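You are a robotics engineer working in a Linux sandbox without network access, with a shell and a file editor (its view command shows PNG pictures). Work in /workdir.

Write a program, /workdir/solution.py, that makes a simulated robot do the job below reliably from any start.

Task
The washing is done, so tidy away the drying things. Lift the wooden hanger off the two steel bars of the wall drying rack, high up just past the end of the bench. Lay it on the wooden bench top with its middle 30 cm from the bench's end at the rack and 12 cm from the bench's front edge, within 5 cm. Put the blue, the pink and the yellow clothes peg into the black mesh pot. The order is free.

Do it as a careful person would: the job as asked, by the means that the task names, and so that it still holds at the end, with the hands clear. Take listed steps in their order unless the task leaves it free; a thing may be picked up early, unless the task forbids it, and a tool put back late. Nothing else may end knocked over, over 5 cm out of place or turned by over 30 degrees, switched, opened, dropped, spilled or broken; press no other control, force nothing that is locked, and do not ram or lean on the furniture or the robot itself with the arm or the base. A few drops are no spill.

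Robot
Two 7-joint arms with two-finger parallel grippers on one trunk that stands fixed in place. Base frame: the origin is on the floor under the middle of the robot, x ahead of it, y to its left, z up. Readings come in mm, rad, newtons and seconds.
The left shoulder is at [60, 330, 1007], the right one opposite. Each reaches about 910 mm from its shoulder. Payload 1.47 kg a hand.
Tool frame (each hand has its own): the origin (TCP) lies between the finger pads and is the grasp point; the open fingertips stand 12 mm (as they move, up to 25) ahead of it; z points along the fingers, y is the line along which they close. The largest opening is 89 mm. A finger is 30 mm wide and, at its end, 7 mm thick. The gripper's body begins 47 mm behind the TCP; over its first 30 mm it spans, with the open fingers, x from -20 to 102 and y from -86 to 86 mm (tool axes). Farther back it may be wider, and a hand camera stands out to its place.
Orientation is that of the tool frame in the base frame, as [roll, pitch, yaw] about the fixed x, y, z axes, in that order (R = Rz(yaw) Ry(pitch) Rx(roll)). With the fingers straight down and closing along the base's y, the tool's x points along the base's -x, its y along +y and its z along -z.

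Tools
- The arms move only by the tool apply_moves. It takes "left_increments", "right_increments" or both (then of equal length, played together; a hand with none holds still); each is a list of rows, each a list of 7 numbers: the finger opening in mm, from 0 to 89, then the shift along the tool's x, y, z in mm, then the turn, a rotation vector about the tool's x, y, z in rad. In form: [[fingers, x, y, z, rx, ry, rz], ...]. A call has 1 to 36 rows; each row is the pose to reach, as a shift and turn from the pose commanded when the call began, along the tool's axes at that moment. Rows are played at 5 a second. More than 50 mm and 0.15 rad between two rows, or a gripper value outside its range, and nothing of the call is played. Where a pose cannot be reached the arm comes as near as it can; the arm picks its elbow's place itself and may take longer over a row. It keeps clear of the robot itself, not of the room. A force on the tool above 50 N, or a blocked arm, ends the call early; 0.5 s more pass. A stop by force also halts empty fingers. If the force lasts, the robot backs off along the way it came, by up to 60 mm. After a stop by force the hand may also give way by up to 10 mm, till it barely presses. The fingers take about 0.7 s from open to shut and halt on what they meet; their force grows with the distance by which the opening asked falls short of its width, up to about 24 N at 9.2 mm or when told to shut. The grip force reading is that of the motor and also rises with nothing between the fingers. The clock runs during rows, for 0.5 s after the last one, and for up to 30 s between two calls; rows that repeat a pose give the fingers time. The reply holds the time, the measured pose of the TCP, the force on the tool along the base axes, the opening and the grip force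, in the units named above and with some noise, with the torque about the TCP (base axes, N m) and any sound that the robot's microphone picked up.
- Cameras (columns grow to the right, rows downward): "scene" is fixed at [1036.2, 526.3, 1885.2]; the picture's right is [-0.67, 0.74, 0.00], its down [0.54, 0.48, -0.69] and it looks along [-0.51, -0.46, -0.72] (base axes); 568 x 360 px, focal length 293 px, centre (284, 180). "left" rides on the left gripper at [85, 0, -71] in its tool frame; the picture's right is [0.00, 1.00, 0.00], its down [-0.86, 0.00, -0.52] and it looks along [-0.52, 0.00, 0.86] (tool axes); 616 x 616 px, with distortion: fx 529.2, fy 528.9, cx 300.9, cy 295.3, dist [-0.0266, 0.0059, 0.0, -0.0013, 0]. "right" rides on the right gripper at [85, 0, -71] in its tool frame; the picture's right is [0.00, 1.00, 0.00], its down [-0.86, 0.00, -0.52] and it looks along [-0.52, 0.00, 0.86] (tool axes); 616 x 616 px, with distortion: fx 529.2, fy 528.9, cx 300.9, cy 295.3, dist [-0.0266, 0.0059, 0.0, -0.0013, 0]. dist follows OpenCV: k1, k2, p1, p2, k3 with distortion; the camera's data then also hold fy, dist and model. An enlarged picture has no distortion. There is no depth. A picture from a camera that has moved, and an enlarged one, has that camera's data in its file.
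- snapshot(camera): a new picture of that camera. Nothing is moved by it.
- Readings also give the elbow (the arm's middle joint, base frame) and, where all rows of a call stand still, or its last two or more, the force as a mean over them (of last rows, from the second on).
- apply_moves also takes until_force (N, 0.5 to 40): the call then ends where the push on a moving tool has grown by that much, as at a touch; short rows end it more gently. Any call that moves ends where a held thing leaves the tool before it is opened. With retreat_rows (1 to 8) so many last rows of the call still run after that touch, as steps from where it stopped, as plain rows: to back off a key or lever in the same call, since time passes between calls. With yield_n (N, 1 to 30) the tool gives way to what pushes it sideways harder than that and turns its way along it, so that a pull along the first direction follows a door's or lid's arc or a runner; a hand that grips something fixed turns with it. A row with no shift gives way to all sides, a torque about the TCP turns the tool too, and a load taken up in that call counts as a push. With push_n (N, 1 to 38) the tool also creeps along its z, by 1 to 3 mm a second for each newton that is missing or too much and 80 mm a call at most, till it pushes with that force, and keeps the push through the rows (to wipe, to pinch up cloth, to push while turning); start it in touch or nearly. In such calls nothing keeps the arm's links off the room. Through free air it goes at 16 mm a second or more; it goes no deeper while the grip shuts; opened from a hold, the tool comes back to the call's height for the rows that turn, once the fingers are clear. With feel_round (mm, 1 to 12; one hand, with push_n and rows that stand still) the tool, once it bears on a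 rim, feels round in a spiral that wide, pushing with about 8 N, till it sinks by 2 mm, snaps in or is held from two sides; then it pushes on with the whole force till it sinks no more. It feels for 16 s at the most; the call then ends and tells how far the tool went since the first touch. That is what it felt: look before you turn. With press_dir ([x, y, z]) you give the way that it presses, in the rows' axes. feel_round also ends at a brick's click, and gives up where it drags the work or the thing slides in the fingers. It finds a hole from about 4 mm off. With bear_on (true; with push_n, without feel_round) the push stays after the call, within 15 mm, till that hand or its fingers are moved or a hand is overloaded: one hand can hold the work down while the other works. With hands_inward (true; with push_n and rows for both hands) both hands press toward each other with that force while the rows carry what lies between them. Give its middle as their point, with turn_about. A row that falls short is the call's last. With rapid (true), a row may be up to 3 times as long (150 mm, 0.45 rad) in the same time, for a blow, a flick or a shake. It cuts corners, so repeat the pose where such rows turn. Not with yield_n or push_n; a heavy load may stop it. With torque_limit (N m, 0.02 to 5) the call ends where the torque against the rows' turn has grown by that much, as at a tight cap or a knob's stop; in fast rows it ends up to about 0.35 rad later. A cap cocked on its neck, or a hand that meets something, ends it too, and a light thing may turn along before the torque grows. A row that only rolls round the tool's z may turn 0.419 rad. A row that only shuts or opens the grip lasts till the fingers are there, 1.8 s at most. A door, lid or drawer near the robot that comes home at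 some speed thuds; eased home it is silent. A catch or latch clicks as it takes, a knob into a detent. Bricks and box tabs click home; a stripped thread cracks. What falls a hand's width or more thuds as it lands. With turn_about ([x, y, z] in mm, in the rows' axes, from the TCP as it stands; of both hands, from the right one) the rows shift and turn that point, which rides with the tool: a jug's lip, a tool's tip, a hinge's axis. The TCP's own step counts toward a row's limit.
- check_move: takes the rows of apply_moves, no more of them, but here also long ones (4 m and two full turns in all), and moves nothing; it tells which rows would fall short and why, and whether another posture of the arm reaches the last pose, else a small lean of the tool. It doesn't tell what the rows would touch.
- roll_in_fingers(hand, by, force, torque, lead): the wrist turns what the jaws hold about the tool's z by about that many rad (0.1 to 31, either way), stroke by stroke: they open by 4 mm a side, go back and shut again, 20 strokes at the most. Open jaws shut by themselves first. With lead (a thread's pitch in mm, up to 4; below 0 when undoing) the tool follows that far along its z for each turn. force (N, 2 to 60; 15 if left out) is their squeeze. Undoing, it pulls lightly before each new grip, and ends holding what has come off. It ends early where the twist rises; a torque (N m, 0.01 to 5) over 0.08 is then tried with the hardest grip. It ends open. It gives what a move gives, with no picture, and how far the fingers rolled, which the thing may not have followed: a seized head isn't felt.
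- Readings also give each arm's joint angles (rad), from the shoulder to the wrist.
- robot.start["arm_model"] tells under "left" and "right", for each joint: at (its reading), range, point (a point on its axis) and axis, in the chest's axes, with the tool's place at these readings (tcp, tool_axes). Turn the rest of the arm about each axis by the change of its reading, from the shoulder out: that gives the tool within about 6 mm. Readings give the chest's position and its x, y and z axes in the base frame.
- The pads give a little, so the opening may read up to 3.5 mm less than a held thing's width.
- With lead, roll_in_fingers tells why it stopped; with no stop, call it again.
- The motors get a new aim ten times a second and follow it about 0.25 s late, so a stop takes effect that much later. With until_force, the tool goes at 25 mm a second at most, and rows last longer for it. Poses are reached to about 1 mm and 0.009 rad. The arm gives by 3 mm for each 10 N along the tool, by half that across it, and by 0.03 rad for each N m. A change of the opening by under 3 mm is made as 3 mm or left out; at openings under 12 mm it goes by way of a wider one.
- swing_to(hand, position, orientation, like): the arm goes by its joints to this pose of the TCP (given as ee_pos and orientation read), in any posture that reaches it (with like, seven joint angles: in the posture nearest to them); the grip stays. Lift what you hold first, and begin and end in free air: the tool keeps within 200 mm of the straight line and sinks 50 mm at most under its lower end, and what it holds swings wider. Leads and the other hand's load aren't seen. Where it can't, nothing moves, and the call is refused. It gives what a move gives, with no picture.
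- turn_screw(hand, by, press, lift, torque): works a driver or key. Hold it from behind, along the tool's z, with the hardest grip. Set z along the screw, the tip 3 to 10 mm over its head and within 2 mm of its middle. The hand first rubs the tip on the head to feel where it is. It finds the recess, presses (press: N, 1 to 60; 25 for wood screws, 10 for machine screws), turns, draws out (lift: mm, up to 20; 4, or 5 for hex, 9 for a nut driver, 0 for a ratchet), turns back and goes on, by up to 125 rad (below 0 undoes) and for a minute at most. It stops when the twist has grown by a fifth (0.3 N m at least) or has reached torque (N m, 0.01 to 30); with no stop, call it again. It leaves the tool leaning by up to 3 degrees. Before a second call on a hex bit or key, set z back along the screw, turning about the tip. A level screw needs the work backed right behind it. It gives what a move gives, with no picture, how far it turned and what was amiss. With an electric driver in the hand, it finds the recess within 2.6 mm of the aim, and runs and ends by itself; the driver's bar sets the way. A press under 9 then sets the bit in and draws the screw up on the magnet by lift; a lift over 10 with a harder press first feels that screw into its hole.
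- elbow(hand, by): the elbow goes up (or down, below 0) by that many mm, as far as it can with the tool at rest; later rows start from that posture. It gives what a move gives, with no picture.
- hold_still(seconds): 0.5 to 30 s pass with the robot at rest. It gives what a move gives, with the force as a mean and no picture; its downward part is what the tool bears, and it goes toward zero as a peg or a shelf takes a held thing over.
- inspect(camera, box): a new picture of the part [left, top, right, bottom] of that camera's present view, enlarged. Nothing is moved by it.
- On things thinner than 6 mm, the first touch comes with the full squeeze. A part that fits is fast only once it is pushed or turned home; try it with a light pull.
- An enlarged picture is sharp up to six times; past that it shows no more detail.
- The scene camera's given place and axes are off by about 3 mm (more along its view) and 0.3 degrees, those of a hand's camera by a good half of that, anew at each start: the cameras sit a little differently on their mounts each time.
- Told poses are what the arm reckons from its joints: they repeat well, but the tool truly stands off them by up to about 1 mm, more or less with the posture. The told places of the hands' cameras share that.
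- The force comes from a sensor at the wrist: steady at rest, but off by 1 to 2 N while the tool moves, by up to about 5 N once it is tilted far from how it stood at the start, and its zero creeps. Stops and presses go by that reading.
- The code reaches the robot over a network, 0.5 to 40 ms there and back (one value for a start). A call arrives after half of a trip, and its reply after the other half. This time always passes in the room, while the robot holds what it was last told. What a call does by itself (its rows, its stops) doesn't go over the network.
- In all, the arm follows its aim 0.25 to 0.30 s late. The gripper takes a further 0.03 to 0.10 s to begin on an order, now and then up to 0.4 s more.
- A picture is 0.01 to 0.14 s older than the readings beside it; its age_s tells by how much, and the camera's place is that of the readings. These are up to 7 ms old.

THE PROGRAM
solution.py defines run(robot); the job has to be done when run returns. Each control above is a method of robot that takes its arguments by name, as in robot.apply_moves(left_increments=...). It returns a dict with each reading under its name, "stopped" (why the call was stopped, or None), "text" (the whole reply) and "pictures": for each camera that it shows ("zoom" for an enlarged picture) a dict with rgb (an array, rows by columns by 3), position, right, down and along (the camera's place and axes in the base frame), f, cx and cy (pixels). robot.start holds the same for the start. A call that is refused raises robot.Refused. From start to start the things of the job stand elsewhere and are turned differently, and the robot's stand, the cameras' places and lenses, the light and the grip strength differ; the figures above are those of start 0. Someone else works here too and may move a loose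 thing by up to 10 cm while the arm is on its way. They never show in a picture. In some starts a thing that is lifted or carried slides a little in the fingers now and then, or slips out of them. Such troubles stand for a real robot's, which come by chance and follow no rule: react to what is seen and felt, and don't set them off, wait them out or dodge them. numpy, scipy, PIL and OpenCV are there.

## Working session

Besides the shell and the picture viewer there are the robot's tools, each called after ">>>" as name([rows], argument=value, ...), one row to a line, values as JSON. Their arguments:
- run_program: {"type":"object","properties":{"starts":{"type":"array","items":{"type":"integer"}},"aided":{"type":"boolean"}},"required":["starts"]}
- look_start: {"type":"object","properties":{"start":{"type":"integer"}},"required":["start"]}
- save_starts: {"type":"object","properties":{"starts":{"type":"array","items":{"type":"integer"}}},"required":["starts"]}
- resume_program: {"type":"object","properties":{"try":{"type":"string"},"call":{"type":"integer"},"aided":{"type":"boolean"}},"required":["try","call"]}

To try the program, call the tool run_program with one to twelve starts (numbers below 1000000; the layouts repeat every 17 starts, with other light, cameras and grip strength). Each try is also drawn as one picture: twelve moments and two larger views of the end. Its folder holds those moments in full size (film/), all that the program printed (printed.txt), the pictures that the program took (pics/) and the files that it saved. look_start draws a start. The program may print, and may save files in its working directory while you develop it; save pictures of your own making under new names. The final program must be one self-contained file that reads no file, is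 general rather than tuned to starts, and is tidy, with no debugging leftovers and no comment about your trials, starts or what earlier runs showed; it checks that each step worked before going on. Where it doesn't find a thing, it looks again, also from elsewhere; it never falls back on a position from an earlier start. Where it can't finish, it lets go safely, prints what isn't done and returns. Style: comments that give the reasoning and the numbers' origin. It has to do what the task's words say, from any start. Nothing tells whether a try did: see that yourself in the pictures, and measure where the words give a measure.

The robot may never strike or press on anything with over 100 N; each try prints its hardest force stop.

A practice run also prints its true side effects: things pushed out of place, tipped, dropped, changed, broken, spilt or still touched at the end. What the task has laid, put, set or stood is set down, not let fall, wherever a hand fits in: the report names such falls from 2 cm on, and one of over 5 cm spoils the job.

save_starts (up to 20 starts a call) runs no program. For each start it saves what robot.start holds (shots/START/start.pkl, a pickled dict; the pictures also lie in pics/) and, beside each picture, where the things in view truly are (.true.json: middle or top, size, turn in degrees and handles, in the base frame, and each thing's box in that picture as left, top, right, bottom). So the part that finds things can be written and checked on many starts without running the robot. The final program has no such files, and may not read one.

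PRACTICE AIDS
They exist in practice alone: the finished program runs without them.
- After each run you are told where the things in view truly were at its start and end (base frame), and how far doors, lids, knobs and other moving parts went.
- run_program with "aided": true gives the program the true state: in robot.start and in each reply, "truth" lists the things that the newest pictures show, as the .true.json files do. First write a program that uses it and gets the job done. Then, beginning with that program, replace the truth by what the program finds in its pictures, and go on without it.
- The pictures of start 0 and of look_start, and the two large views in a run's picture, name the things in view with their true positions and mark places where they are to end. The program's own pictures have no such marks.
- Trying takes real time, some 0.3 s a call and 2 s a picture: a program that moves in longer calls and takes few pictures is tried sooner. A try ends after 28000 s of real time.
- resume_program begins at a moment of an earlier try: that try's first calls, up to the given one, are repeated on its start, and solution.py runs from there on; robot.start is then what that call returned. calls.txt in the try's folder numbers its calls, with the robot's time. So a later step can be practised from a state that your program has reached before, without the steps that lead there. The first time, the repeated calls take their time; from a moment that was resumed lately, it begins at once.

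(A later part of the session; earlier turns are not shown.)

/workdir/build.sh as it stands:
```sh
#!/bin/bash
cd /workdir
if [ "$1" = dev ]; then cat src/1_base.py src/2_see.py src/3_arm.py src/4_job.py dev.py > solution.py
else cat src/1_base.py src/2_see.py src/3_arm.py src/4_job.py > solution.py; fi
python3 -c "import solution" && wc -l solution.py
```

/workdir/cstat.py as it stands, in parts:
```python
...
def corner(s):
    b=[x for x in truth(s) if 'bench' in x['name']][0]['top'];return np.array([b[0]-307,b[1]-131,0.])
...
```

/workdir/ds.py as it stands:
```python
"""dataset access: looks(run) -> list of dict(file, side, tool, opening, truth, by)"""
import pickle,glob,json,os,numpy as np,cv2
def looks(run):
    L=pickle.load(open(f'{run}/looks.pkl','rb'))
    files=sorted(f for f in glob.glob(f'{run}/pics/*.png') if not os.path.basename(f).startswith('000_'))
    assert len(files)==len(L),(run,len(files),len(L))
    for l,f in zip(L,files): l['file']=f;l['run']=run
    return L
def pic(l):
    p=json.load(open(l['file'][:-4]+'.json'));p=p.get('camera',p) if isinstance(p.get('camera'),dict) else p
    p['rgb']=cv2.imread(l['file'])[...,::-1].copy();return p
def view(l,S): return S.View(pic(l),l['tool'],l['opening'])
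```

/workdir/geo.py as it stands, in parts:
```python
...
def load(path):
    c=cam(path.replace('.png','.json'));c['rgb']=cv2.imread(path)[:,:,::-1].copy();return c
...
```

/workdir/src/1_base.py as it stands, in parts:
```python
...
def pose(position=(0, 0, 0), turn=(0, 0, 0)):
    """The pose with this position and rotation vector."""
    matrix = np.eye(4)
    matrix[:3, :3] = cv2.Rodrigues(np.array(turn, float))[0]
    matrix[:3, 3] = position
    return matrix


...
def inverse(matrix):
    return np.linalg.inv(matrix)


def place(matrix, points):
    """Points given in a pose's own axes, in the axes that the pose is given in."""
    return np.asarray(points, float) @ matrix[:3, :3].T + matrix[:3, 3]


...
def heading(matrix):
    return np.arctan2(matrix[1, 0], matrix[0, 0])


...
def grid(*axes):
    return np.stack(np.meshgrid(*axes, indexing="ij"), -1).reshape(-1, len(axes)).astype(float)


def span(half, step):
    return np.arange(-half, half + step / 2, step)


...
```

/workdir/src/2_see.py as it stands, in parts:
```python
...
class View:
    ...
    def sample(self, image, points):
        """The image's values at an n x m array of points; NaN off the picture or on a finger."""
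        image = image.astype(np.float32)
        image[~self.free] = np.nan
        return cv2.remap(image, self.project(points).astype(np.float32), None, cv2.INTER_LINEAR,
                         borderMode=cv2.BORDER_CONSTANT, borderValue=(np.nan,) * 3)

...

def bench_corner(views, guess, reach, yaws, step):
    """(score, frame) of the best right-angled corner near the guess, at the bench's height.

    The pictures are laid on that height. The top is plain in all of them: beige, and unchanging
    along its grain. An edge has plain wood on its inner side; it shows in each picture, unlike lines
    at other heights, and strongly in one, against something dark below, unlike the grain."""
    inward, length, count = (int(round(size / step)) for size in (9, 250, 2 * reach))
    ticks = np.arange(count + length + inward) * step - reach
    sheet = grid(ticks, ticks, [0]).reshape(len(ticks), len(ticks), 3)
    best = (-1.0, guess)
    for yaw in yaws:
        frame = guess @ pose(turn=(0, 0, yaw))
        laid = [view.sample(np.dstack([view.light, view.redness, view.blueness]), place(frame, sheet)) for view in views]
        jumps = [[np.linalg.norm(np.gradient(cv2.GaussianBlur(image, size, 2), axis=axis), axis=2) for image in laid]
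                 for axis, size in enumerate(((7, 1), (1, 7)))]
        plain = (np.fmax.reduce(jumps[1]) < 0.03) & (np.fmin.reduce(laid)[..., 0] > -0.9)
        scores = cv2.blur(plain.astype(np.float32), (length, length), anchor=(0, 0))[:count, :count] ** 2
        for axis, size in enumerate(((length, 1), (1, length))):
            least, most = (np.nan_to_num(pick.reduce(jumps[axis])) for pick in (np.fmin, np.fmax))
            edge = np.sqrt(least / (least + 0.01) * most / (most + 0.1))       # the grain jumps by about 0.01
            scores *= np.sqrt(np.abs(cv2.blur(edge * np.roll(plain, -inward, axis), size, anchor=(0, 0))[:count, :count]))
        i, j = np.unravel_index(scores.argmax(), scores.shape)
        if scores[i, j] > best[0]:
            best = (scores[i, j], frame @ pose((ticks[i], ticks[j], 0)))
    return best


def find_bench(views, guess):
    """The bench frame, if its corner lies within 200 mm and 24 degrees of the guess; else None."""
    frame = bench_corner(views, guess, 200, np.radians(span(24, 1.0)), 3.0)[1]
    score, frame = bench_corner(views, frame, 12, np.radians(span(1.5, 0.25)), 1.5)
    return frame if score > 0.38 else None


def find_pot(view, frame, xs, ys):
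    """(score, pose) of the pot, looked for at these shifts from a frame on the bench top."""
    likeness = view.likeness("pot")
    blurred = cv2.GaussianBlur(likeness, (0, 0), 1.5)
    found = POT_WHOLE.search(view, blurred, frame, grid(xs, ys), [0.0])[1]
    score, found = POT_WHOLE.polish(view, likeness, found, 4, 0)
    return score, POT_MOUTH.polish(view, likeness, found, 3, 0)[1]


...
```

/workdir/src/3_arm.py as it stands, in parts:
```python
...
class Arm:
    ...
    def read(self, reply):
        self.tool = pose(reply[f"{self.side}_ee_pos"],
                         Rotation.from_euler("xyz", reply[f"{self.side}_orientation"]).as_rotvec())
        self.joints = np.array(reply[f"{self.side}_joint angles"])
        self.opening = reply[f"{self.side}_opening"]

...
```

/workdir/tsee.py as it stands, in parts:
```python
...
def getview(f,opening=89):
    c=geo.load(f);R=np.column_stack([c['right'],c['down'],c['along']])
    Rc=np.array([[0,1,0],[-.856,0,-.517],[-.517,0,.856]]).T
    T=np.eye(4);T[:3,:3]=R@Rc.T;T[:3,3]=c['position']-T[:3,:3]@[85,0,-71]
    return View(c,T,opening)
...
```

View /workdir/pics/m.png

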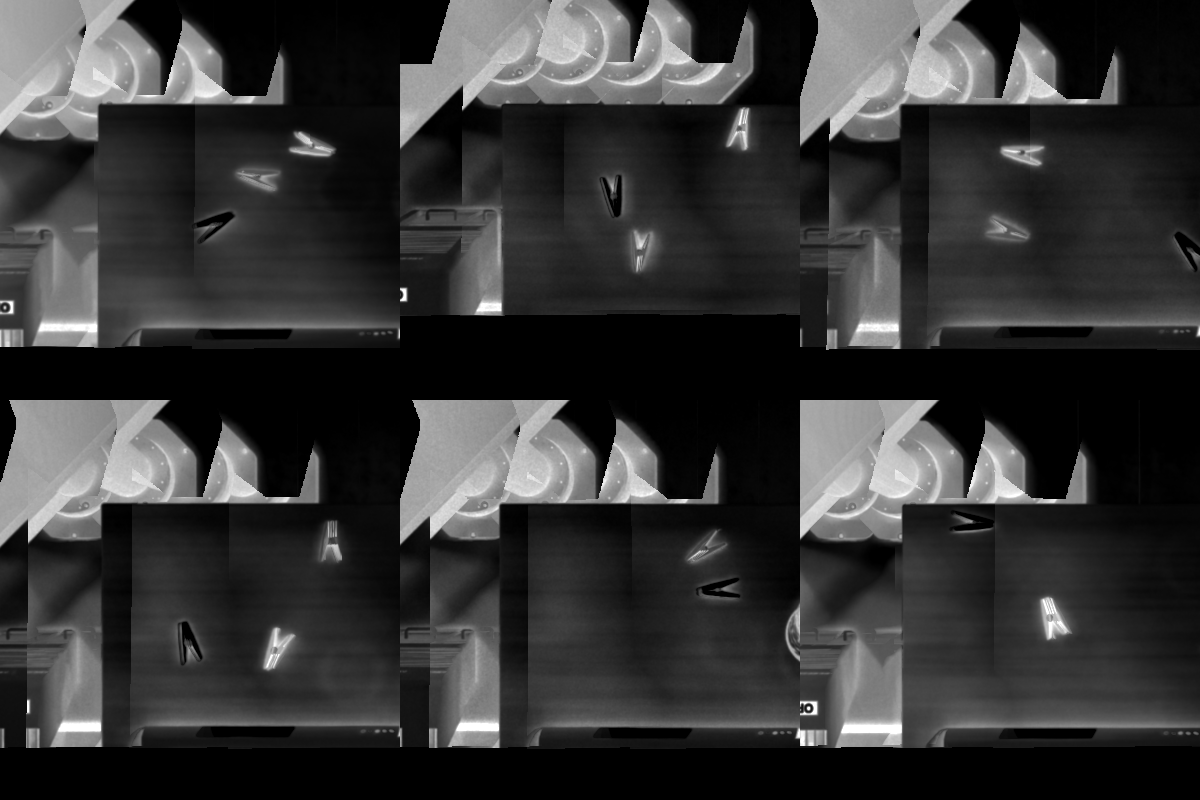

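```bash
cd /workdir && python3 - <<'EOF'
p='src/2_see.py';s=open(p).read()
a=s.index('def bench_corner');b=s.index('def find_pot')
new='''def bench_corner(views, guess, reach, yaws, step):
    """(score, frame) of the best right-angled corner near the guess, at the bench's height.

    The pictures are laid on that height and the darkest value of each spot is kept. The top is light
    in all of them. The floor is as light, but the robot's foot and the shadows on the floor pass behind
    the edges as the camera moves, so that each stretch of edge has something dark behind it once."""
    length, count = int(250 / step), int(2 * reach / step)
    ticks = (np.arange(count + length + 2) - 1) * step - reach
    sheet = grid(ticks, ticks, [0]).reshape(len(ticks), len(ticks), 3)
    best = (-1.0, guess)
    for yaw in yaws:
        frame = guess @ pose(turn=(0, 0, yaw))
        dark = np.fmax.reduce([view.sample(view.blueness - view.light, place(frame, sheet)) for view in views])
        wood = (dark < 1.2).astype(np.float32)          # wood in shade reaches 1, the foot 1.7
        scores = cv2.blur(wood[1:-1, 1:-1], (length, length), anchor=(0, 0))[:count, :count] ** 4
        for jump, size in (((dark[:-2] - dark[2:])[:, 1:-1] * wood[2:, 1:-1], (length, 1)),
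                           ((dark[:, :-2] - dark[:, 2:])[1:-1] * wood[1:-1, 2:], (1, length))):
            jump = np.fmax(jump - 0.1, 0)               # the grain jumps by less than that
            scores *= np.sqrt(np.abs(cv2.blur(jump / (jump + 0.2), size, anchor=(0, 0))[:count, :count]))
        i, j = np.unravel_index(scores.argmax(), scores.shape)
        if scores[i, j] > best[0]:
            best = (scores[i, j], frame @ pose((ticks[i + 1], ticks[j + 1], 0)))
    return best


def find_bench(views, guess):
    """The bench frame, if its corner lies within 200 mm and 24 degrees of the guess; else None."""
    frame = bench_corner(views, guess, 200, np.radians(span(24, 1.0)), 3.0)[1]
    score, frame = bench_corner(views, frame, 12, np.radians(span(1.5, 0.25)), 2.0)
    return frame if score > 0.38 else None


'''
open(p,'w').write(s[:a]+new+s[b:])
EOF
./build.sh; cat > tb.py <<'EOF'
import ds,solution as S,cv2,numpy as np,glob,time,sys,os
from cstat import corner
import tsee
runs=sorted(sum([glob.glob(f'runs/{a}_*') for a in sys.argv[1:]],[]))
for run in runs:
    s=int(run.split('start')[1])%17
    if os.path.exists(run+'/looks.pkl'): V=[ds.view(l,S) for l in ds.looks(run)[:4]]
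    else: V=[tsee.getview(f) for f in sorted(glob.glob(run+'/pics/*left.png'))[1:4]]
    B=S.pose(corner(s)+850*S.UP,(0,0,-np.pi/4))
    t0=time.time();g=S.pose((270,0,850),(0,0,-np.pi/4));out=f'{run[5:]:14s}'
    for W in (V,V[:2],V[1:]):
        s1,f1=S.bench_corner(W,g,200,np.radians(S.span(24,1.)),3.);s2,f2=S.bench_corner(W,f1,12,np.radians(S.span(1.5,.25)),2.)
        e=S.inverse(B)@f2;out+=f' | {s1:.2f} {s2:.2f} {e[:2,3].round(0)} {np.degrees(S.heading(e)):.2f}'
    # best rival: 50 mm or more inside
    r=[S.bench_corner(V,B@S.pose(o),35,np.radians(S.span(3,1.)),3.)[0] for o in ((45,0,0),(0,45,0),(-45,0,0),(0,-45,0))]
    print(out,'rivals',np.round(r,2),f't{time.time()-t0:.1f}')
EOF
python3 tb.py 007 010
```

```text
1107 solution.py
007_start1     | 0.74 0.72 [ 5. -1.] -0.50 | 0.52 0.51 [ 5. -3.] 0.00 | 0.57 0.56 [ 5. -2.] 0.00 rivals [0.61 0.35 0.04 0.37] t0.9
007_start10    | 0.62 0.57 [ 5. -1.] -0.25 | 0.51 0.47 [ 5. -1.] -0.25 | 0.42 0.41 [5. 1.] -0.25 rivals [0.54 0.3  0.04 0.37] t1.0
007_start12    | 0.48 0.44 [ 6. -0.] -0.00 | 0.44 0.40 [ 6. -1.] 0.25 | 0.36 0.34 [7. 2.] 0.25 rivals [0.44 0.28 0.01 0.22] t0.9
007_start16    | 0.38 0.37 [6. 1.] 0.00 | 0.35 0.34 [4. 1.] -0.25 | 0.23 0.22 [  6. 175.] -0.25 rivals [0.32 0.3  0.17 0.21] t0.9
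007_start2     | 0.38 0.33 [ 6. -3.] -0.00 | 0.34 0.30 [ 8. -3.] 1.25 | 0.30 0.27 [6. 2.] 0.25 rivals [0.37 0.23 0.02 0.2 ] t0.9
007_start3     | 0.57 0.51 [5. 2.] 0.00 | 0.47 0.42 [5. 2.] 0.00 | 0.43 0.39 [5. 5.] 0.00 rivals [0.47 0.35 0.03 0.18] t0.9
007_start4     | 0.60 0.55 [ 5. -1.] 0.00 | 0.50 0.46 [ 5. -1.] 0.00 | 0.41 0.38 [ 5. -0.] 0.25 rivals [0.44 0.32 0.03 0.28] t0.9
007_start5     | 0.67 0.64 [5. 5.] -0.50 | 0.49 0.47 [6. 3.] 0.25 | 0.52 0.51 [5. 5.] -0.25 rivals [0.56 0.48 0.   0.15] t0.9
007_start6     | 0.56 0.49 [7. 2.] -0.25 | 0.52 0.46 [7. 2.] -0.25 | 0.42 0.38 [7. 6.] -0.25 rivals [0.54 0.42 0.01 0.25] t1.0
007_start7     | 0.58 0.51 [3. 2.] 0.75 | 0.55 0.49 [3. 2.] 1.00 | 0.44 0.41 [3. 4.] 0.50 rivals [0.35 0.41 0.13 0.21] t0.9
007_start8     | 0.53 0.47 [ 3. -1.] 0.00 | 0.46 0.40 [ 3. -1.] -0.25 | 0.39 0.37 [3. 2.] 0.00 rivals [0.38 0.26 0.06 0.3 ] t0.8
007_start9     | 0.55 0.49 [ 2. -2.] -0.75 | 0.51 0.46 [ 2. -2.] -0.75 | 0.41 0.35 [ 4. -1.] 0.50 rivals [0.41 0.26 0.02 0.29] t0.9
010_start1     | 0.56 0.55 [ 5. -3.] -0.25 | 0.46 0.44 [ 6. -3.] 0.50 | 0.55 0.53 [ 5. -3.] -0.25 rivals [0.5  0.24 0.   0.31] t1.1
010_start16    | 0.47 0.46 [6. 1.] 0.25 | 0.40 0.38 [4. 1.] 0.25 | 0.29 0.26 [6. 4.] 0.00 rivals [0.39 0.39 0.19 0.15] t1.2
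010_start2     | 0.54 0.52 [6. 1.] -0.25 | 0.44 0.42 [ 6. -1.] 0.25 | 0.44 0.41 [6. 2.] -0.25 rivals [0.52 0.3  0.01 0.23] t1.1
010_start3     | 0.68 0.65 [5. 2.] 0.00 | 0.52 0.50 [5. 2.] 0.25 | 0.55 0.54 [5. 2.] 0.25 rivals [0.5  0.46 0.01 0.2 ] t1.1
010_start4     | 0.68 0.66 [ 5. -1.] 0.00 | 0.53 0.51 [ 5. -1.] 0.00 | 0.55 0.53 [ 5. -1.] 0.25 rivals [0.51 0.36 0.02 0.33] t1.1
010_start5     | 0.48 0.48 [5. 3.] -0.50 | 0.41 0.40 [5. 3.] 0.00 | 0.48 0.47 [5. 3.] -0.25 rivals [0.42 0.26 0.01 0.12] t1.1
```

```bash
cd /workdir && sed -i 's/B@S.pose(o),35/B@S.pose(o),75/; s/((45,0,0),(0,45,0),(-45,0,0),(0,-45,0))/((105,0,0),(0,100,0),(-95,0,0),(0,-100,0))/' tb.py && python3 tb.py 007 010 | cut -c1-45,105-; grep -v "^      \[.*snap" runs/010_start3/log.txt | cut -c1-210 | sed -n '/put_away yellow/,/move_hanger/p' | head -120
```

```text
007_start1     | 0.74 0.72 [ 5. -1.] -0.50 | [0.22 0.12 0.06 0.13] t0.8
007_start10    | 0.62 0.57 [ 5. -1.] -0.25 | [0.18 0.21 0.04 0.12] t0.8
007_start12    | 0.48 0.44 [ 6. -0.] -0.00 | .21 0.08 0.04 0.15] t0.8
007_start16    | 0.38 0.37 [6. 1.] 0.00 | 0.30.05 0.2  0.16 0.14] t0.8
007_start2     | 0.38 0.33 [ 6. -3.] -0.00 | .2  0.14 0.04 0.19] t0.8
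007_start3     | 0.57 0.51 [5. 2.] 0.00 | 0.4.34 0.05 0.18] t0.9
007_start4     | 0.60 0.55 [ 5. -1.] 0.00 | 00.09 0.07 0.04 0.18] t0.8
007_start5     | 0.67 0.64 [5. 5.] -0.50 | 0. 0.13 0.04 0.14] t0.8
007_start6     | 0.56 0.49 [7. 2.] -0.25 | 0.4 0.19 0.02 0.11] t0.8
007_start7     | 0.58 0.51 [3. 2.] 0.75 | 0.5.19 0.02 0.12] t0.8
007_start8     | 0.53 0.47 [ 3. -1.] 0.00 | 0.2  0.06 0.05 0.18] t0.9
007_start9     | 0.55 0.49 [ 2. -2.] -0.75 |  [0.11 0.07 0.03 0.12] t0.9
010_start1     | 0.56 0.55 [ 5. -3.] -0.25 |  [0.19 0.12 0.04 0.13] t1.1
010_start16    | 0.47 0.46 [6. 1.] 0.25 | 0.4.27 0.17 0.18] t1.1
010_start2     | 0.54 0.52 [6. 1.] -0.25 | 0.26 0.15 0.02 0.22] t1.1
010_start3     | 0.68 0.65 [5. 2.] 0.00 | 0.5.29 0.01 0.16] t1.0
010_start4     | 0.68 0.66 [ 5. -1.] 0.00 | 00.11 0.07 0.01 0.15] t1.1
010_start5     | 0.48 0.48 [5. 3.] -0.50 | 0. 0.13 0.04 0.13] t1.1
>> put_away yellow
   choose_grip yellow ([-3.2  0.  30. ] rot[180. -15.   0.], 44.00)  (0.2s)
      [48] t95.5 l n14 [ 509.2  -55.  1015.7] op44.5 F[0.3, 0.4, 0.6] q[0.63, 0.19, 0.101, 1.749, -0.079, 0.942, 0.225] 
   find_peg yellow Peg [511.8 -55.3 850. ] rot[  0.   0. -31.] flat   TRUE clothes peg [511.0, -56.0, 855.0] yaw-31.0 tilt0 err[ 0.8  0.7 -5. ] (0.1s)
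      [50] t100.7 l n5 [509.1 -53.6 919.6] op44.5 F[0.2, 0.4, 0.6] q[0.63, 0.278, 0.096, 1.913, -0.115, 0.698, 0.257] 
   find_peg yellow Peg [511.3 -55.  850. ] rot[  0.   0. -31.] flat   TRUE clothes peg [511.0, -56.0, 855.0] yaw-31.0 tilt0 err[ 0.3  1.  -5. ] (0.1s)
      [52] t102.9 l n3 [508.5 -52.7 895.3] op44.5 F[0.5, 0.2, 0.7] q[0.63, 0.309, 0.093, 1.944, -0.126, 0.637, 0.267] 
      [53] t104.4 l n3 [509.7 -53.5 879.9] op44.5 F[0.2, 0.7, 1.0] q[0.682, 0.335, 0.037, 1.953, -0.103, 0.599, 0.253] 
      [54] t106.4 l n5 [509.7 -53.7 880.7] op23.1 F[0.8, 0.3, 2.1] q[0.682, 0.333, 0.037, 1.953, -0.105, 0.599, 0.253] 
      [55] t107.4 l n9 [508.6 -52.3 924.6] op0.0 F[1.0, 0.2, 0.5] q[0.677, 0.267, 0.045, 1.911, -0.091, 0.71, 0.239] stopped in row 3 (left hand): the held thing left the tool; the commanded pose is now the 
The yellow peg: it slipped out of the fingers.
>> survey
      [56] t108.9 l n5 [ 508.1  -52.6 1010.2] op0.0 F[0.6, 0.3, 0.6] q[0.668, 0.188, 0.058, 1.763, -0.073, 0.934, 0.22] 
      [57] t111.7 l n11 [ 341.6   17.5 1275.6] op0.0 F[0.0, -0.3, 1.3] q[0.714, -0.473, 0.091, 1.803, 0.031, 1.269, 0.019] 
      [59] t113.7 l n7 [ 447.4  122.9 1274.4] op0.0 F[-0.1, 0.1, 1.5] q[0.695, -0.412, -0.208, 1.751, 0.079, 1.271, -0.307] 
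      [61] t115.7 l n7 [ 553.2  229.3 1275.3] op0.0 F[-0.1, 0.0, 1.4] q[0.628, -0.14, -0.515, 1.464, 0.267, 1.375, -0.681] 
      [63] t117.7 l n7 [ 658.9  336.3 1274.9] op0.0 F[0.2, -0.2, 1.4] q[0.164, 0.431, -0.663, 0.787, 0.775, 1.709, -0.974] 
   find_pot (0.27, [733.4 189.7 850. ] rot[  0.   0. -45.])   TRUE clothes peg [777.0, 203.0, 870.0] yaw-25.0 tilt0 err[-43.6 -13.3 -20. ] (0.2s)
   find_pot (0.68, [782.1 209.2 850. ] rot[  0.   0. -45.])   TRUE pen pot [781.0, 207.0, 899.0] yaw-172.0 tilt0 err[  1.1   2.2 -49. ] (0.2s)
   find_pot (0.71, [781.7 208.1 850. ] rot[  0.   0. -45.])   TRUE pen pot [781.0, 207.0, 899.0] yaw-172.0 tilt0 err[  0.7   1.1 -49. ] (0.1s)
   find_peg yellow Peg [523.  -47.2 850. ] rot[  0.   0. -26.] flat   TRUE clothes peg [522.0, -49.0, 855.0] yaw-26.0 tilt0 err[ 1.   1.8 -5. ] (0.1s)
   find_pot (0.27, [733.4 189.7 850. ] rot[  0.   0. -45.])   TRUE clothes peg [777.0, 203.0, 870.0] yaw-25.0 tilt0 err[-43.6 -13.3 -20. ] (0.1s)
   find_peg yellow Peg [522.5 -47.8 850. ] rot[  0.   0. -27.] flat   TRUE clothes peg [522.0, -49.0, 855.0] yaw-26.0 tilt0 err[ 0.5  1.2 -5. ] (0.1s)
   find_pot (0.68, [782.1 209.2 850. ] rot[  0.   0. -45.])   TRUE pen pot [781.0, 207.0, 899.0] yaw-172.0 tilt0 err[  1.1   2.2 -49. ] (0.1s)
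   find_peg yellow Peg [522.4 -47.2 850. ] rot[  0.   0. -27.] flat   TRUE clothes peg [522.0, -49.0, 855.0] yaw-26.0 tilt0 err[ 0.4  1.8 -5. ] (0.1s)
   find_pot (0.71, [781.7 208.1 850. ] rot[  0.   0. -45.])   TRUE pen pot [781.0, 207.0, 899.0] yaw-172.0 tilt0 err[  0.7   1.1 -49. ] (0.2s)
>> put_away yellow
   choose_grip yellow ([-3.2  0.  30. ] rot[180. -15.   0.], 44.00)  (0.2s)
      [65] t123.6 l n16 [ 517.6  -46.3 1016.4] op43.9 F[0.6, 0.4, 0.7] q[1.229, 0.23, -0.579, 1.733, 0.094, 0.96, 0.161] 
   find_peg yellow Peg [523.1 -48.1 850. ] rot[  0.   0. -26.] flat   TRUE clothes peg [522.0, -49.0, 855.0] yaw-26.0 tilt0 err[ 1.1  0.9 -5. ] (0.0s)
      [67] t128.6 l n5 [521.1 -46.3 919.8] op43.9 F[0.4, 0.3, 0.8] q[1.19, 0.333, -0.531, 1.89, 0.152, 0.709, 0.147] 
   find_peg yellow Peg [522.6 -48.3 850. ] rot[  0.   0. -26.] flat   TRUE clothes peg [522.0, -49.0, 855.0] yaw-26.0 tilt0 err[ 0.6  0.7 -5. ] (0.1s)
      [69] t130.9 l n3 [519.5 -46.9 895.3] op43.9 F[0.4, 0.6, 0.7] q[1.169, 0.367, -0.506, 1.918, 0.185, 0.654, 0.126] 
      [70] t132.5 l n3 [520.1 -47.3 880.1] op43.9 F[0.4, 0.0, 0.7] q[1.157, 0.391, -0.492, 1.929, 0.202, 0.62, 0.115] 
      [71] t134.4 l n5 [523.4 -46.4 887.9] op0.0 F[0.4, 4.4, 18.7] q[1.161, 0.382, -0.499, 1.922, 0.194, 0.625, 0.12] 
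      [72] t136.9 l n5 [523.  -47.2 887.9] op43.5 F[0.5, 0.6, 0.6] q[1.162, 0.38, -0.499, 1.925, 0.188, 0.621, 0.126] 
      [73] t138.1 l n3 [520.1 -47.4 915.3] op43.5 F[0.6, 0.1, 0.7] q[1.178, 0.337, -0.515, 1.895, 0.147, 0.698, 0.154] 
The yellow peg: the fingers shut to 0 mm.
>> survey
      [74] t139.6 l n5 [ 520.5  -47.3 1009.9] op43.5 F[0.6, 0.4, 0.6] q[1.18, 0.237, -0.525, 1.737, 0.068, 0.941, 0.195] 
      [75] t142.6 l n12 [ 341.9   17.9 1275.8] op43.5 F[0.5, -0.1, 1.5] q[1.316, -0.501, -0.288, 1.794, -0.264, 1.3, 0.244] 
      [77] t144.6 l n7 [ 447.6  123.  1275.6] op43.5 F[0.3, -0.1, 2.0] q[1.328, -0.532, -0.585, 1.737, -0.264, 1.302, -0.063] 
      [79] t146.7 l n7 [ 552.9  229.7 1274.9] op43.5 F[0.0, -0.3, 1.7] q[1.468, -0.38, -1.061, 1.477, -0.113, 1.346, -0.436] 
      [81] t148.7 l n7 [ 659.2  335.7 1275.4] op43.5 F[0.5, -0.2, 1.7] q[2.372, -0.59, -1.881, 0.798, -0.307, 1.606, -0.595] 
   find_pot (0.27, [733.9 188.8 850. ] rot[  0.   0. -45.])   TRUE clothes peg [777.0, 203.0, 870.0] yaw-25.0 tilt0 err[-43.1 -14.2 -20. ] (0.1s)
   find_pot (0.69, [781.6 209.4 850. ] rot[  0.   0. -45.])   TRUE pen pot [781.0, 207.0, 899.0] yaw-172.0 tilt0 err[  0.6   2.4 -49. ] (0.1s)
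   find_pot (0.70, [782.4 208.1 850. ] rot[  0.   0. -45.])   TRUE clothes peg [785.0, 203.0, 859.0] yaw174.0 tilt0 err[-2.6  5.1 -9. ] (0.1s)
   find_peg yellow Peg [519.  -64.3 850. ] rot[  0.   0. -37.] flat   TRUE clothes peg [519.0, -67.0, 855.0] yaw-37.0 tilt0 err[-0.   2.7 -5. ] (0.0s)
   find_pot (0.27, [733.9 188.8 850. ] rot[  0.   0. -45.])   TRUE clothes peg [777.0, 203.0, 870.0] yaw-25.0 tilt0 err[-43.1 -14.2 -20. ] (0.1s)
   find_peg yellow Peg [518.9 -64.4 850. ] rot[  0.   0. -38.] flat   TRUE clothes peg [519.0, -67.0, 855.0] yaw-37.0 tilt0 err[-0.1  2.6 -5. ] (0.1s)
   find_pot (0.69, [781.6 209.4 850. ] rot[  0.   0. -45.])   TRUE pen pot [781.0, 207.0, 899.0] yaw-172.0 tilt0 err[  0.6   2.4 -49. ] (0.1s)
   find_peg yellow Peg [518.5 -64.4 850. ] rot[  0.   0. -37.] flat   TRUE clothes peg [519.0, -67.0, 855.0] yaw-37.0 tilt0 err[-0.5  2.6 -5. ] (0.1s)
   find_pot (0.70, [782.4 208.1 850. ] rot[  0.   0. -45.])   TRUE clothes peg [785.0, 203.0, 859.0] yaw174.0 tilt0 err[-2.6  5.1 -9. ] (0.1s)
>> put_away yellow
   choose_grip yellow ([-3.2  0.  30. ] rot[180. -15.   0.], 44.00)  (0.2s)
      [83] t154.8 l n17 [ 515.9  -63.2 1014.6] op43.5 F[0.5, 0.5, 0.8] q[2.93, -0.442, -2.018, 1.676, -0.513, 1.047, 0.391] 
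   find_peg yellow Peg [519.7 -66.1 850. ] rot[  0.   0. -37.] flat   TRUE clothes peg [519.0, -67.0, 855.0] yaw-37.0 tilt0 err[ 0.7  0.9 -5. ] (0.1s)
      [85] t159.9 l n5 [516.8 -64.  920.8] op43.5 F[0.2, 0.3, 0.9] q[2.934, -0.588, -2.046, 1.813, -0.728, 0.88, 0.532] 
   find_peg yellow Peg [518.5 -65.8 850. ] rot[  0.   0. -37.] flat   TRUE clothes peg [519.0, -67.0, 855.0] yaw-37.0 tilt0 err[-0.5  1.2 -5. ] (0.1s)
      [87] t162.2 l n3 [516.5 -63.5 894.9] op43.5 F[0.5, 0.5, 0.9] q[2.929, -0.644, -2.044, 1.845, -0.829, 0.843, 0.599] 
      [88] t163.7 l n3 [515.3 -64.2 879.4] op43.5 F[0.2, 0.0, 0.9] q[2.946, -0.672, -2.066, 1.847, -0.85, 0.829, 0.613] 
      [89] t165.7 l n5 [515.5 -64.2 879.7] op24.1 F[0.4, 0.1, 0.7] q[2.946, -0.672, -2.066, 1.847, -0.85, 0.831, 0.611] 
      [90] t168.0 l n9 [ 516.2  -64.  1015. ] op24.1 F[0.3, -0.1, 0.8] q[2.855, -0.539, -1.874, 1.663, -0.644, 1.1, 0.464] 
>> drop_in_pot yellow
      [91] t172.8 l n21 [ 778.4  208.8 1049.2] op24.1 F[0.9, 0.7, 1.0] q[2.859, -0.864, -2.159, 0.916, -0.78, 1.297, 0.279] 
   peg_in_hand yellow Peg [-4.2 -0.6 29.6] rot[-180.   -14.7    0.2] flat   TRUE clothes peg [784.0, 208.0, 1025.0] yaw-11.0 tilt5 err[ 0.5  0.3 -5.1] (0.0s)
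   find_pot (0.67, [784.2 206.8 850. ] rot[  0.   0. -45.])   TRUE clothes peg [785.0, 203.0, 859.0] yaw174.0 tilt0 err[-0.8  3.8 -9. ] (0.3s)
      [93] t174.8 l n5 [780.1 207.  999.8] op24.1 F[0.4, 0.4, 0.8] q[2.81, -0.86, -2.203, 1.075, -0.766, 1.154, 0.318] 
   peg_in_hand yellow Peg [-4.2 -0.6 29.6] rot[-180.   -14.7    0.2] flat   TRUE clothes peg [786.0, 206.0, 976.0] yaw-11.0 tilt5 err[ 0.2  0.5 -5.5] (0.0s)
   find_pot (0.60, [783.  207.1 850. ] rot[  0.   0. -45.])   TRUE clothes peg [785.0, 203.0, 859.0] yaw174.0 tilt0 err[-2.   4.1 -9. ] (0.3s)
      [95] t176.3 l n3 [778.8 208.  988. ] op24.1 F[0.7, 0.5, 0.7] q[2.794, -0.86, -2.204, 1.117, -0.777, 1.122, 0.339] 
      [96] t177.7 l n4 [779.8 208.3 962.8] op0.0 F[0.8, 0.8, 0.7] q[2.777, -0.878, -2.21, 1.169, -0.799, 1.068, 0.361] stopped in row 2 (left hand): the held thing left the tool; the commanded pose is now the 
The yellow peg: it slipped out of the fingers.
>> survey
      [97] t179.1 l n4 [ 779.6  208.  1009.7] op0.0 F[0.6, 0.4, 0.5] q[2.813, -0.86, -2.183, 1.049, -0.778, 1.183, 0.323] 
      [98] t183.7 l n20 [ 341.2   18.  1275.8] op0.0 F[0.5, -0.3, 1.3] q[1.834, -0.627, -0.543, 1.778, -0.571, 1.41, 0.461] 
      [100] t185.7 l n7 [ 447.1  123.5 1275.2] op0.0 F[0.5, -0.1, 1.6] q[1.794, -0.745, -0.73, 1.709, -0.623, 1.447, 0.192] 
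      [102] t187.7 l n7 [ 553.3  228.8 1275.5] op0.0 F[0.0, -0.5, 1.7] q[1.897, -0.749, -1.019, 1.429, -0.642, 1.511, -0.117] 
      [104] t189.7 l n7 [ 659.8  334.9 1275.7] op0.0 F[0.1, -0.5, 1.6] q[2.367, -0.78, -1.44, 0.759, -0.738, 1.71, -0.463] 
   find_pot (0.27, [734.8 190.2 850. ] rot[  0.   0. -45.])   TRUE clothes peg [780.0, 207.0, 870.0] yaw-24.0 tilt0 err[-45.2 -16.8 -20. ] (0.2s)
   find_pot (0.65, [783.5 209.2 850. ] rot[  0.   0. -45.])   TRUE clothes peg [780.0, 207.0, 870.0] yaw-24.0 tilt0 err[  3.5   2.2 -20. ] (0.1s)
   find_pot (0.65, [783.5 208.7 850. ] rot[  0.   0. -45.])   TRUE clothes peg [780.0, 207.0, 870.0] yaw-24.0 tilt0 err[  3.5   1.7 -20. ] (0.1s)
   find_pot (0.27, [734.8 190.2 850. ] rot[  0.   0. -45.])   TRUE clothes peg [780.0, 207.0, 870.0] yaw-24.0 tilt0 err[-45.2 -16.8 -20. ] (0.1s)
   find_pot (0.65, [783.5 209.2 850. ] rot[  0.   0. -45.])   TRUE clothes peg [780.0, 207.0, 870.0] yaw-24.0 tilt0 err[  3.5   2.2 -20. ] (0.1s)
   find_pot (0.65, [783.5 208.7 850. ] rot[  0.   0. -45.])   TRUE clothes peg [780.0, 207.0, 870.0] yaw-24.0 tilt0 err[  3.5   1.7 -20. ] (0.2s)
      [106] t194.1 l n10 [ 758.4  234.1 1045.7] op0.0 F[0.3, -0.4, 1.7] q[2.393, -1.075, -1.607, 1.267, -0.944, 1.154, -0.276] 
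   find_pot (0.65, [782.7 207.7 850. ] rot[  0.   0. -45.])   TRUE clothes peg [780.0, 207.0, 870.0] yaw-24.0 tilt0 err[  2.7   0.7 -20. ] (0.2s)
   colours_in_pot {'yellow', 'pink'}  (0.0s)
>> move_hanger
```

```bash
cd /workdir && for s in 16 4 1; do echo == $s; grep -E "\] t[0-9.]+ (r|SWING)|^The hanger|laying|hanger_in" runs/010_start$s/log.txt | cut -c1-200; done; python3 -c "
import pickle;s=pickle.load(open('shots/0/start.pkl','rb'));print(s['arm_model']['left']['range'],s['arm_model']['right']['range'])
for k in range(17):
    s=pickle.load(open(f'shots/{k}/start.pkl','rb'));print(k,s['left_joint angles'],s['left_ee_pos'],s['right_joint angles'],s['right_ee_pos'])
"
```

```text
== 16
      [10] t21.2 r n24 [ 459.9 -329.8 1057.1] op88.7 F[-0.4, -0.2, -0.5] q[-1.887, 0.578, 2.176, 2.037, -0.471, 1.473, -0.363] 
      [11] t23.8 r n10 [ 429.8 -330.2 1045. ] op88.7 F[0.0, -0.1, 0.0] q[-2.128, 0.579, 2.354, 2.166, -0.401, 1.419, 0.382] 
      [109] t198.7 r n12 [ 281.6  -34.6 1046.2] op88.7 F[0.1, 0.3, 0.0] q[-1.644, 0.426, 2.67, 2.178, -0.187, 1.351, 0.183] 
      [110] t202.2 SWING r n1 [193.8, -151.3, 1540.3] q[0.485, -0.641, 0.311, 1.141, -0.223, 1.644, 0.339] None
      [111] t205.3 r n12 [ 284.  -328.9 1540. ] op88.7 F[0.2, 0.3, -0.2] q[-0.003, -0.552, 0.314, 1.115, -0.593, 1.747, 0.532] 
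      [113] t207.6 r n7 [ 338.  -375.3 1504.7] op54.0 F[0.2, 0.3, 0.0] q[0.112, -0.393, 0.093, 0.998, -0.469, 1.827, 0.134] 
      [115] t209.3 r n3 [ 337.7 -375.7 1488.6] op54.0 F[0.1, 0.3, -0.3] q[0.127, -0.489, 0.068, 1.168, -0.452, 1.744, 0.175] 
      [116] t211.3 r n3 [ 337.2 -375.7 1463.4] op54.0 F[0.2, 0.2, 0.1] q[0.178, -0.585, 0.045, 1.349, -0.471, 1.676, 0.223] 
      [117] t213.3 r n5 [ 337.3 -376.2 1463.6] op29.5 F[0.0, 0.3, -0.6] q[0.175, -0.588, 0.047, 1.358, -0.476, 1.667, 0.229] 
      [118] t215.5 r n8 [ 337.2 -375.3 1503.9] op29.5 F[0.3, 0.4, -1.0] q[0.141, -0.422, 0.079, 1.045, -0.48, 1.799, 0.166] 
   hanger_in_hand [32.4 15.4 68.1] rot[148.1 -45.9  41. ]   TRUE wooden hanger [397.0, -415.0, 1484.0] yaw-45.0 tilt9 err[ 2.7 -0.5 -0.1] (0.0s)
   laying_pose [541.5 -14.3 875.1] rot[179.9 -53.8  78. ]  (0.5s)
      [120] t221.6 r n24 [ 328.2  -52.2 1328.2] op29.5 F[0.4, 0.5, -0.5] q[0.71, -0.648, 0.019, 1.885, 0.136, 1.164, -0.318] 
      [121] t226.2 r n20 [ 541.4  -14.  1009.1] op29.5 F[0.3, 0.5, -1.0] q[1.134, 0.084, -0.778, 2.098, 1.279, 0.836, -1.84] 
   hanger_in_hand [34.1 16.  68.6] rot[141.6 -52.6  47.9]   TRUE wooden hanger [573.0, 52.0, 992.0] yaw51.0 tilt5 err[0.2 4.4 4.2] (0.1s)
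   laying_pose [539.9 -16.4 875.2] rot[174.5 -61.4  82.4]  (0.5s)
      [124] t228.5 r n4 [ 539.7  -16.6 1010.2] op29.5 F[0.2, 0.6, -1.2] q[1.105, 0.07, -0.773, 2.155, 1.48, 0.871, -2.058] 
      [125] t234.8 r n6 [540.2 -16.8 875.7] op29.5 F[0.5, 0.6, 0.5] q[1.018, 0.407, -0.73, 2.19, 1.834, 1.051, -2.405] stopped in row 5 (right hand): the force on the tool changed by as much as was as
      [126] t236.6 r n5 [540.2 -16.8 875.7] op45.2 F[0.3, 0.9, -0.2] q[1.018, 0.407, -0.73, 2.19, 1.834, 1.051, -2.405] 
      [127] t237.8 r n3 [540.2 -16.8 910.2] op45.2 F[0.2, 0.7, -0.3] q[1.042, 0.312, -0.747, 2.192, 1.751, 0.997, -2.33] 
      [128] t239.4 r n5 [ 540.2  -17.3 1010.8] op45.2 F[0.7, 0.7, -0.5] q[1.086, 0.066, -0.754, 2.157, 1.477, 0.864, -2.061] 
      [129] t244.0 r n20 [ 430.3 -329.7 1045.1] op45.2 F[0.3, 0.6, -0.2] q[0.405, -0.396, -0.335, 2.182, -0.133, 1.335, 0.127] 
== 4
      [10] t23.9 r n24 [ 430.9 -330.5 1057.8] op88.7 F[-0.1, -0.3, -0.1] q[-0.51, -0.405, 0.415, 2.14, 0.161, 1.381, 0.63] 
      [11] t26.4 r n10 [ 430.7 -329.4 1044.6] op88.7 F[0.3, -0.2, -0.1] q[-0.356, -0.389, 0.297, 2.183, 0.117, 1.332, -0.105] 
      [68] t141.4 r n14 [ 220.2    4.1 1045. ] op88.7 F[0.1, -0.1, 0.5] q[0.222, -0.52, 0.714, 2.169, 0.342, 1.393, -0.316] 
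The hanger: it found no way there; nothing moved.
      [69] t144.7 r n14 [ 430.8 -329.9 1045.2] op88.7 F[0.1, -0.1, -0.1] q[-0.349, -0.389, 0.291, 2.183, 0.113, 1.332, -0.108] 
      [79] t165.5 r n14 [ 221.     5.1 1045.5] op88.7 F[-0.3, -0.2, 0.0] q[0.222, -0.518, 0.716, 2.168, 0.337, 1.389, -0.312] 
      [80] t167.9 SWING r n1 [160.6, -120.3, 1540.4] q[0.429, -0.559, 0.532, 0.993, -0.365, 1.77, 0.501] None
      [81] t170.7 r n11 [ 283.3 -262.2 1539.6] op88.7 F[0.1, -0.6, 0.0] q[-0.065, -0.436, 0.581, 0.949, -0.686, 1.887, 0.637] 
      [83] t172.8 r n6 [ 336.  -305.6 1502.7] op54.0 F[0.1, -0.3, 0.3] q[0.113, -0.408, 0.274, 1.044, -0.522, 1.822, 0.319] 
      [85] t174.5 r n3 [ 335.2 -305.8 1486.9] op54.0 F[-0.2, -0.3, 0.0] q[0.171, -0.48, 0.225, 1.178, -0.515, 1.77, 0.361] 
      [86] t176.4 r n3 [ 336.1 -305.7 1462.3] op54.0 F[0.0, -0.5, 0.1] q[0.195, -0.569, 0.195, 1.353, -0.501, 1.693, 0.398] 
      [87] t178.4 r n5 [ 336.  -305.5 1462.5] op29.5 F[-0.5, -0.4, 1.1] q[0.194, -0.574, 0.199, 1.36, -0.506, 1.688, 0.396] 
      [88] t180.3 r n7 [ 336.1 -305.2 1502.4] op29.5 F[0.1, -0.2, -0.5] q[0.14, -0.412, 0.262, 1.052, -0.531, 1.82, 0.333] 
   hanger_in_hand [30.4 15.  69.4] rot[148.1 -46.3  41.1]   TRUE wooden hanger [397.0, -344.0, 1483.0] yaw-45.0 tilt10 err[ 2.4 -0.7 -0.7] (0.0s)
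   laying_pose [512.3  73.  875.2] rot[179.6 -54.1  54.6]  (0.5s)
      [90] t186.4 r n24 [ 274.    -5.1 1333.2] op29.5 F[-0.4, -0.8, -0.6] q[0.686, -0.707, 0.23, 1.941, 0.0, 1.068, 0.072] 
      [91] t191.1 r n21 [ 512.    72.3 1008.2] op29.5 F[-0.4, -0.8, -0.9] q[1.377, 0.091, -0.59, 2.126, 1.539, 0.154, -1.595] 
   hanger_in_hand [21.7 13.5 72.4] rot[148.6 -49.3  42.2]   TRUE wooden hanger [566.0, 122.0, 988.0] yaw27.0 tilt6 err[-1.3 -0.  -5.3] (0.1s)
   laying_pose [512.9  75.2 877.1] rot[174.9 -56.1  57.4]  (0.4s)
      [94] t193.1 r n3 [ 512.4   74.8 1012.5] op29.5 F[-0.3, -0.7, -0.8] q[1.384, 0.101, -0.578, 2.093, 1.787, 0.108, -1.852] 
      [95] t199.4 r n6 [512.9  75.5 877.2] op29.5 F[0.1, -0.6, 0.5] q[1.45, 0.426, -0.738, 2.112, 2.423, 0.414, -2.361] stopped in row 5 (right hand): the force on the tool changed by as much as was a
      [96] t201.2 r n5 [512.9  75.5 877.3] op45.2 F[-0.1, -0.5, 0.2] q[1.45, 0.426, -0.738, 2.112, 2.423, 0.414, -2.361] 
      [97] t202.3 r n3 [513.   75.6 912.5] op45.2 F[-0.2, -0.2, -0.4] q[1.456, 0.335, -0.728, 2.101, 2.318, 0.328, -2.295] 
      [98] t203.9 r n5 [ 513.    75.4 1009.9] op45.2 F[-0.1, -0.6, 0.0] q[1.433, 0.113, -0.632, 2.089, 1.803, 0.117, -1.859] 
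      [99] t207.7 r n16 [ 429.7 -329.9 1044.6] op45.2 F[0.0, -0.2, -0.3] q[0.496, -0.412, -0.41, 2.185, -0.166, 1.339, 0.152] 
== 1
      [10] t23.6 r n24 [ 430.7 -330.3 1058.3] op88.8 F[0.0, 0.0, 0.2] q[-0.51, -0.407, 0.417, 2.14, 0.162, 1.382, 0.63] 
      [11] t26.1 r n10 [ 430.6 -329.5 1044.1] op88.8 F[-0.1, 0.0, -0.1] q[-0.358, -0.387, 0.298, 2.182, 0.117, 1.333, -0.103] 
      [68] t136.9 r n14 [ 206.8    7.4 1044.1] op88.8 F[0.5, -0.6, -0.4] q[0.246, -0.534, 0.719, 2.176, 0.353, 1.398, -0.332] 
      [69] t139.1 SWING r n1 [172.5, -77.1, 1539.9] q[-0.005, -0.543, 0.686, 0.862, -0.152, 1.768, 0.461] None
      [70] t141.9 r n10 [ 315.9 -228.4 1540.1] op88.8 F[-0.2, -0.8, 0.0] q[-0.471, -0.407, 0.805, 0.841, -0.525, 1.838, 0.611] 
      [72] t144.2 r n6 [ 370.8 -268.2 1501.3] op54.0 F[0.0, -0.9, -0.1] q[-0.286, -0.323, 0.555, 0.929, -0.387, 1.801, 0.316] 
      [74] t145.8 r n3 [ 369.2 -267.5 1485.8] op54.0 F[0.1, -0.7, 0.1] q[-0.225, -0.443, 0.438, 1.138, -0.323, 1.679, 0.326] 
      [75] t147.8 r n3 [ 369.  -268.1 1460.9] op54.0 F[-0.1, -0.9, 0.0] q[-0.178, -0.545, 0.374, 1.332, -0.286, 1.581, 0.339] 
      [76] t149.7 r n5 [ 369.  -268.2 1461.1] op29.7 F[-0.1, -1.3, 0.9] q[-0.178, -0.545, 0.374, 1.33, -0.286, 1.581, 0.339] 
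      [77] t151.8 r n8 [ 368.9 -268.2 1501.2] op29.7 F[0.3, -1.0, -0.7] q[-0.25, -0.377, 0.482, 1.009, -0.342, 1.738, 0.314] 
   hanger_in_hand [30.5 14.6 69.6] rot[146.5 -45.8  42.2]   TRUE wooden hanger [433.0, -308.0, 1484.0] yaw-45.0 tilt10 err[ 0.3  1.7 -2.4] (0.0s)
   laying_pose [569.1  89.  875.2] rot[-179.3  -54.5   72.1]  (0.5s)
      [79] t157.8 r n24 [ 289.9   30.4 1342.4] op29.7 F[0.5, -0.5, -0.8] q[0.37, -0.583, 0.414, 1.749, 0.216, 1.164, -0.087] 
      [80] t162.9 r n23 [ 568.4   88.3 1010.4] op29.7 F[0.4, -0.1, -1.2] q[0.485, 0.255, 0.117, 1.883, 1.248, 0.543, -1.648] 
   hanger_in_hand [30.5 14.6 69.6] rot[146.5 -45.8  42.2]   TRUE wooden hanger [606.0, 154.0, 996.0] yaw45.0 tilt0 err[-1.6  0.9 -1.4] (0.1s)
   laying_pose [569.1  89.  875.2] rot[-179.3  -54.5   72.1]  (0.5s)
      [83] t164.8 r n3 [ 569.7   88.6 1010.3] op29.7 F[0.1, -0.4, -1.1] q[0.485, 0.258, 0.117, 1.878, 1.246, 0.543, -1.646] 
      [84] t171.0 r n6 [569.8  88.9 876.6] op29.7 F[0.5, 0.0, 0.0] q[0.431, 0.49, 0.192, 1.881, 1.606, 0.475, -2.117] stopped in row 5 (right hand): the force on the tool changed by as much as was ask
      [85] t172.8 r n5 [569.8  88.9 876.6] op45.6 F[0.4, -0.3, -0.3] q[0.433, 0.49, 0.192, 1.881, 1.607, 0.475, -2.117] 
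      [86] t173.9 r n3 [569.4  88.6 911.4] op45.6 F[0.1, -0.3, -0.1] q[0.438, 0.421, 0.183, 1.895, 1.515, 0.482, -1.998] 
      [87] t175.4 r n5 [ 570.    89.2 1010.6] op45.6 F[0.4, -0.3, -0.4] q[0.457, 0.262, 0.145, 1.876, 1.243, 0.545, -1.656] 
      [88] t179.6 r n18 [ 429.1 -330.1 1045. ] op45.6 F[0.3, -0.5, 0.0] q[0.059, -0.374, -0.051, 2.187, -0.019, 1.328, 0.019] 
[[-3.05433, 3.05433], [-2.02458, 2.05949], [-3.05433, 3.05433], [-0.05236, 3.15905], [-3.05433, 3.05433], [-1.65806, 3.10669], [-3.05433, 3.05433]] [[-3.05433, 3.05433], [-2.02458, 2.05949], [-3.05433, 3.05433], [-0.05236, 3.15905], [-3.05433, 3.05433], [-1.65806, 3.10669], [-3.05433, 3.05433]]
0 [-0.817, -0.634, 0.412, 1.744, 0.264, 1.976, 2.77] [327.2, 330.0, 1229.6] [-1.021, -0.536, 0.754, 2.005, 0.358, 1.546, 2.793] [433.6, -330.4, 1095.9]
1 [-0.817, -0.634, 0.412, 1.747, 0.264, 1.976, 2.768] [327.1, 329.8, 1228.5] [-1.019, -0.536, 0.756, 2.005, 0.358, 1.546, 2.793] [433.7, -330.0, 1095.6]
2 [-0.817, -0.634, 0.414, 1.744, 0.264, 1.976, 2.77] [327.1, 329.7, 1229.4] [-1.021, -0.536, 0.754, 2.004, 0.356, 1.546, 2.793] [433.9, -330.5, 1096.4]
3 [-0.817, -0.634, 0.412, 1.744, 0.264, 1.976, 2.77] [326.9, 330.3, 1229.2] [-1.019, -0.536, 0.756, 2.005, 0.356, 1.546, 2.793] [433.6, -330.0, 1095.9]
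4 [-0.817, -0.634, 0.412, 1.744, 0.264, 1.976, 2.77] [327.0, 329.1, 1229.2] [-1.021, -0.534, 0.754, 2.004, 0.356, 1.546, 2.793] [434.0, -330.4, 1096.2]
5 [-0.817, -0.634, 0.412, 1.744, 0.262, 1.976, 2.768] [327.0, 330.3, 1229.4] [-1.019, -0.536, 0.754, 2.005, 0.356, 1.546, 2.793] [433.8, -330.1, 1096.0]
6 [-0.817, -0.635, 0.414, 1.744, 0.262, 1.974, 2.77] [327.5, 329.8, 1229.8] [-1.021, -0.536, 0.756, 2.005, 0.358, 1.546, 2.793] [433.7, -329.8, 1096.1]
7 [-0.817, -0.634, 0.412, 1.744, 0.262, 1.976, 2.77] [327.0, 330.1, 1229.2] [-1.019, -0.534, 0.756, 2.004, 0.358, 1.548, 2.793] [433.7, -329.5, 1095.8]
8 [-0.817, -0.634, 0.412, 1.744, 0.262, 1.976, 2.77] [327.3, 330.4, 1229.3] [-1.019, -0.536, 0.754, 2.005, 0.358, 1.546, 2.794] [433.8, -329.8, 1096.1]
9 [-0.817, -0.634, 0.412, 1.744, 0.264, 1.976, 2.77] [327.2, 329.7, 1229.3] [-1.025, -0.538, 0.759, 2.005, 0.36, 1.545, 2.791] [434.4, -329.7, 1095.3]
10 [-0.817, -0.634, 0.412, 1.744, 0.262, 1.974, 2.77] [327.8, 330.3, 1229.3] [-1.019, -0.534, 0.756, 2.004, 0.358, 1.546, 2.793] [434.0, -330.1, 1096.2]
11 [-0.817, -0.634, 0.412, 1.745, 0.262, 1.974, 2.77] [327.1, 330.2, 1229.0] [-1.021, -0.534, 0.752, 2.004, 0.356, 1.546, 2.794] [434.0, -330.8, 1096.2]
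12 [-0.815, -0.634, 0.412, 1.744, 0.262, 1.974, 2.77] [327.4, 329.4, 1229.4] [-1.019, -0.536, 0.756, 2.005, 0.358, 1.546, 2.793] [433.6, -330.0, 1095.9]
13 [-0.817, -0.634, 0.412, 1.744, 0.264, 1.976, 2.77] [327.1, 329.9, 1229.3] [-1.019, -0.536, 0.754, 2.004, 0.358, 1.546, 2.793] [434.0, -330.1, 1096.2]
14 [-0.817, -0.639, 0.41, 1.747, 0.264, 1.972, 2.773] [326.8, 329.9, 1229.6] [-1.021, -0.534, 0.756, 2.004, 0.358, 1.545, 2.793] [434.2, -330.0, 1095.9]
15 [-0.817, -0.634, 0.412, 1.745, 0.264, 1.979, 2.772] [326.3, 329.9, 1229.0] [-1.019, -0.536, 0.756, 2.005, 0.358, 1.548, 2.793] [433.4, -329.7, 1095.6]
16 [1.093, -0.714, -0.508, 1.728, -0.365, 2.035, -2.618] [326.7, 329.9, 1229.4] [-1.159, 0.873, 1.883, 1.553, -0.85, 1.822, -2.539] [549.3, -329.8, 1095.0]
```

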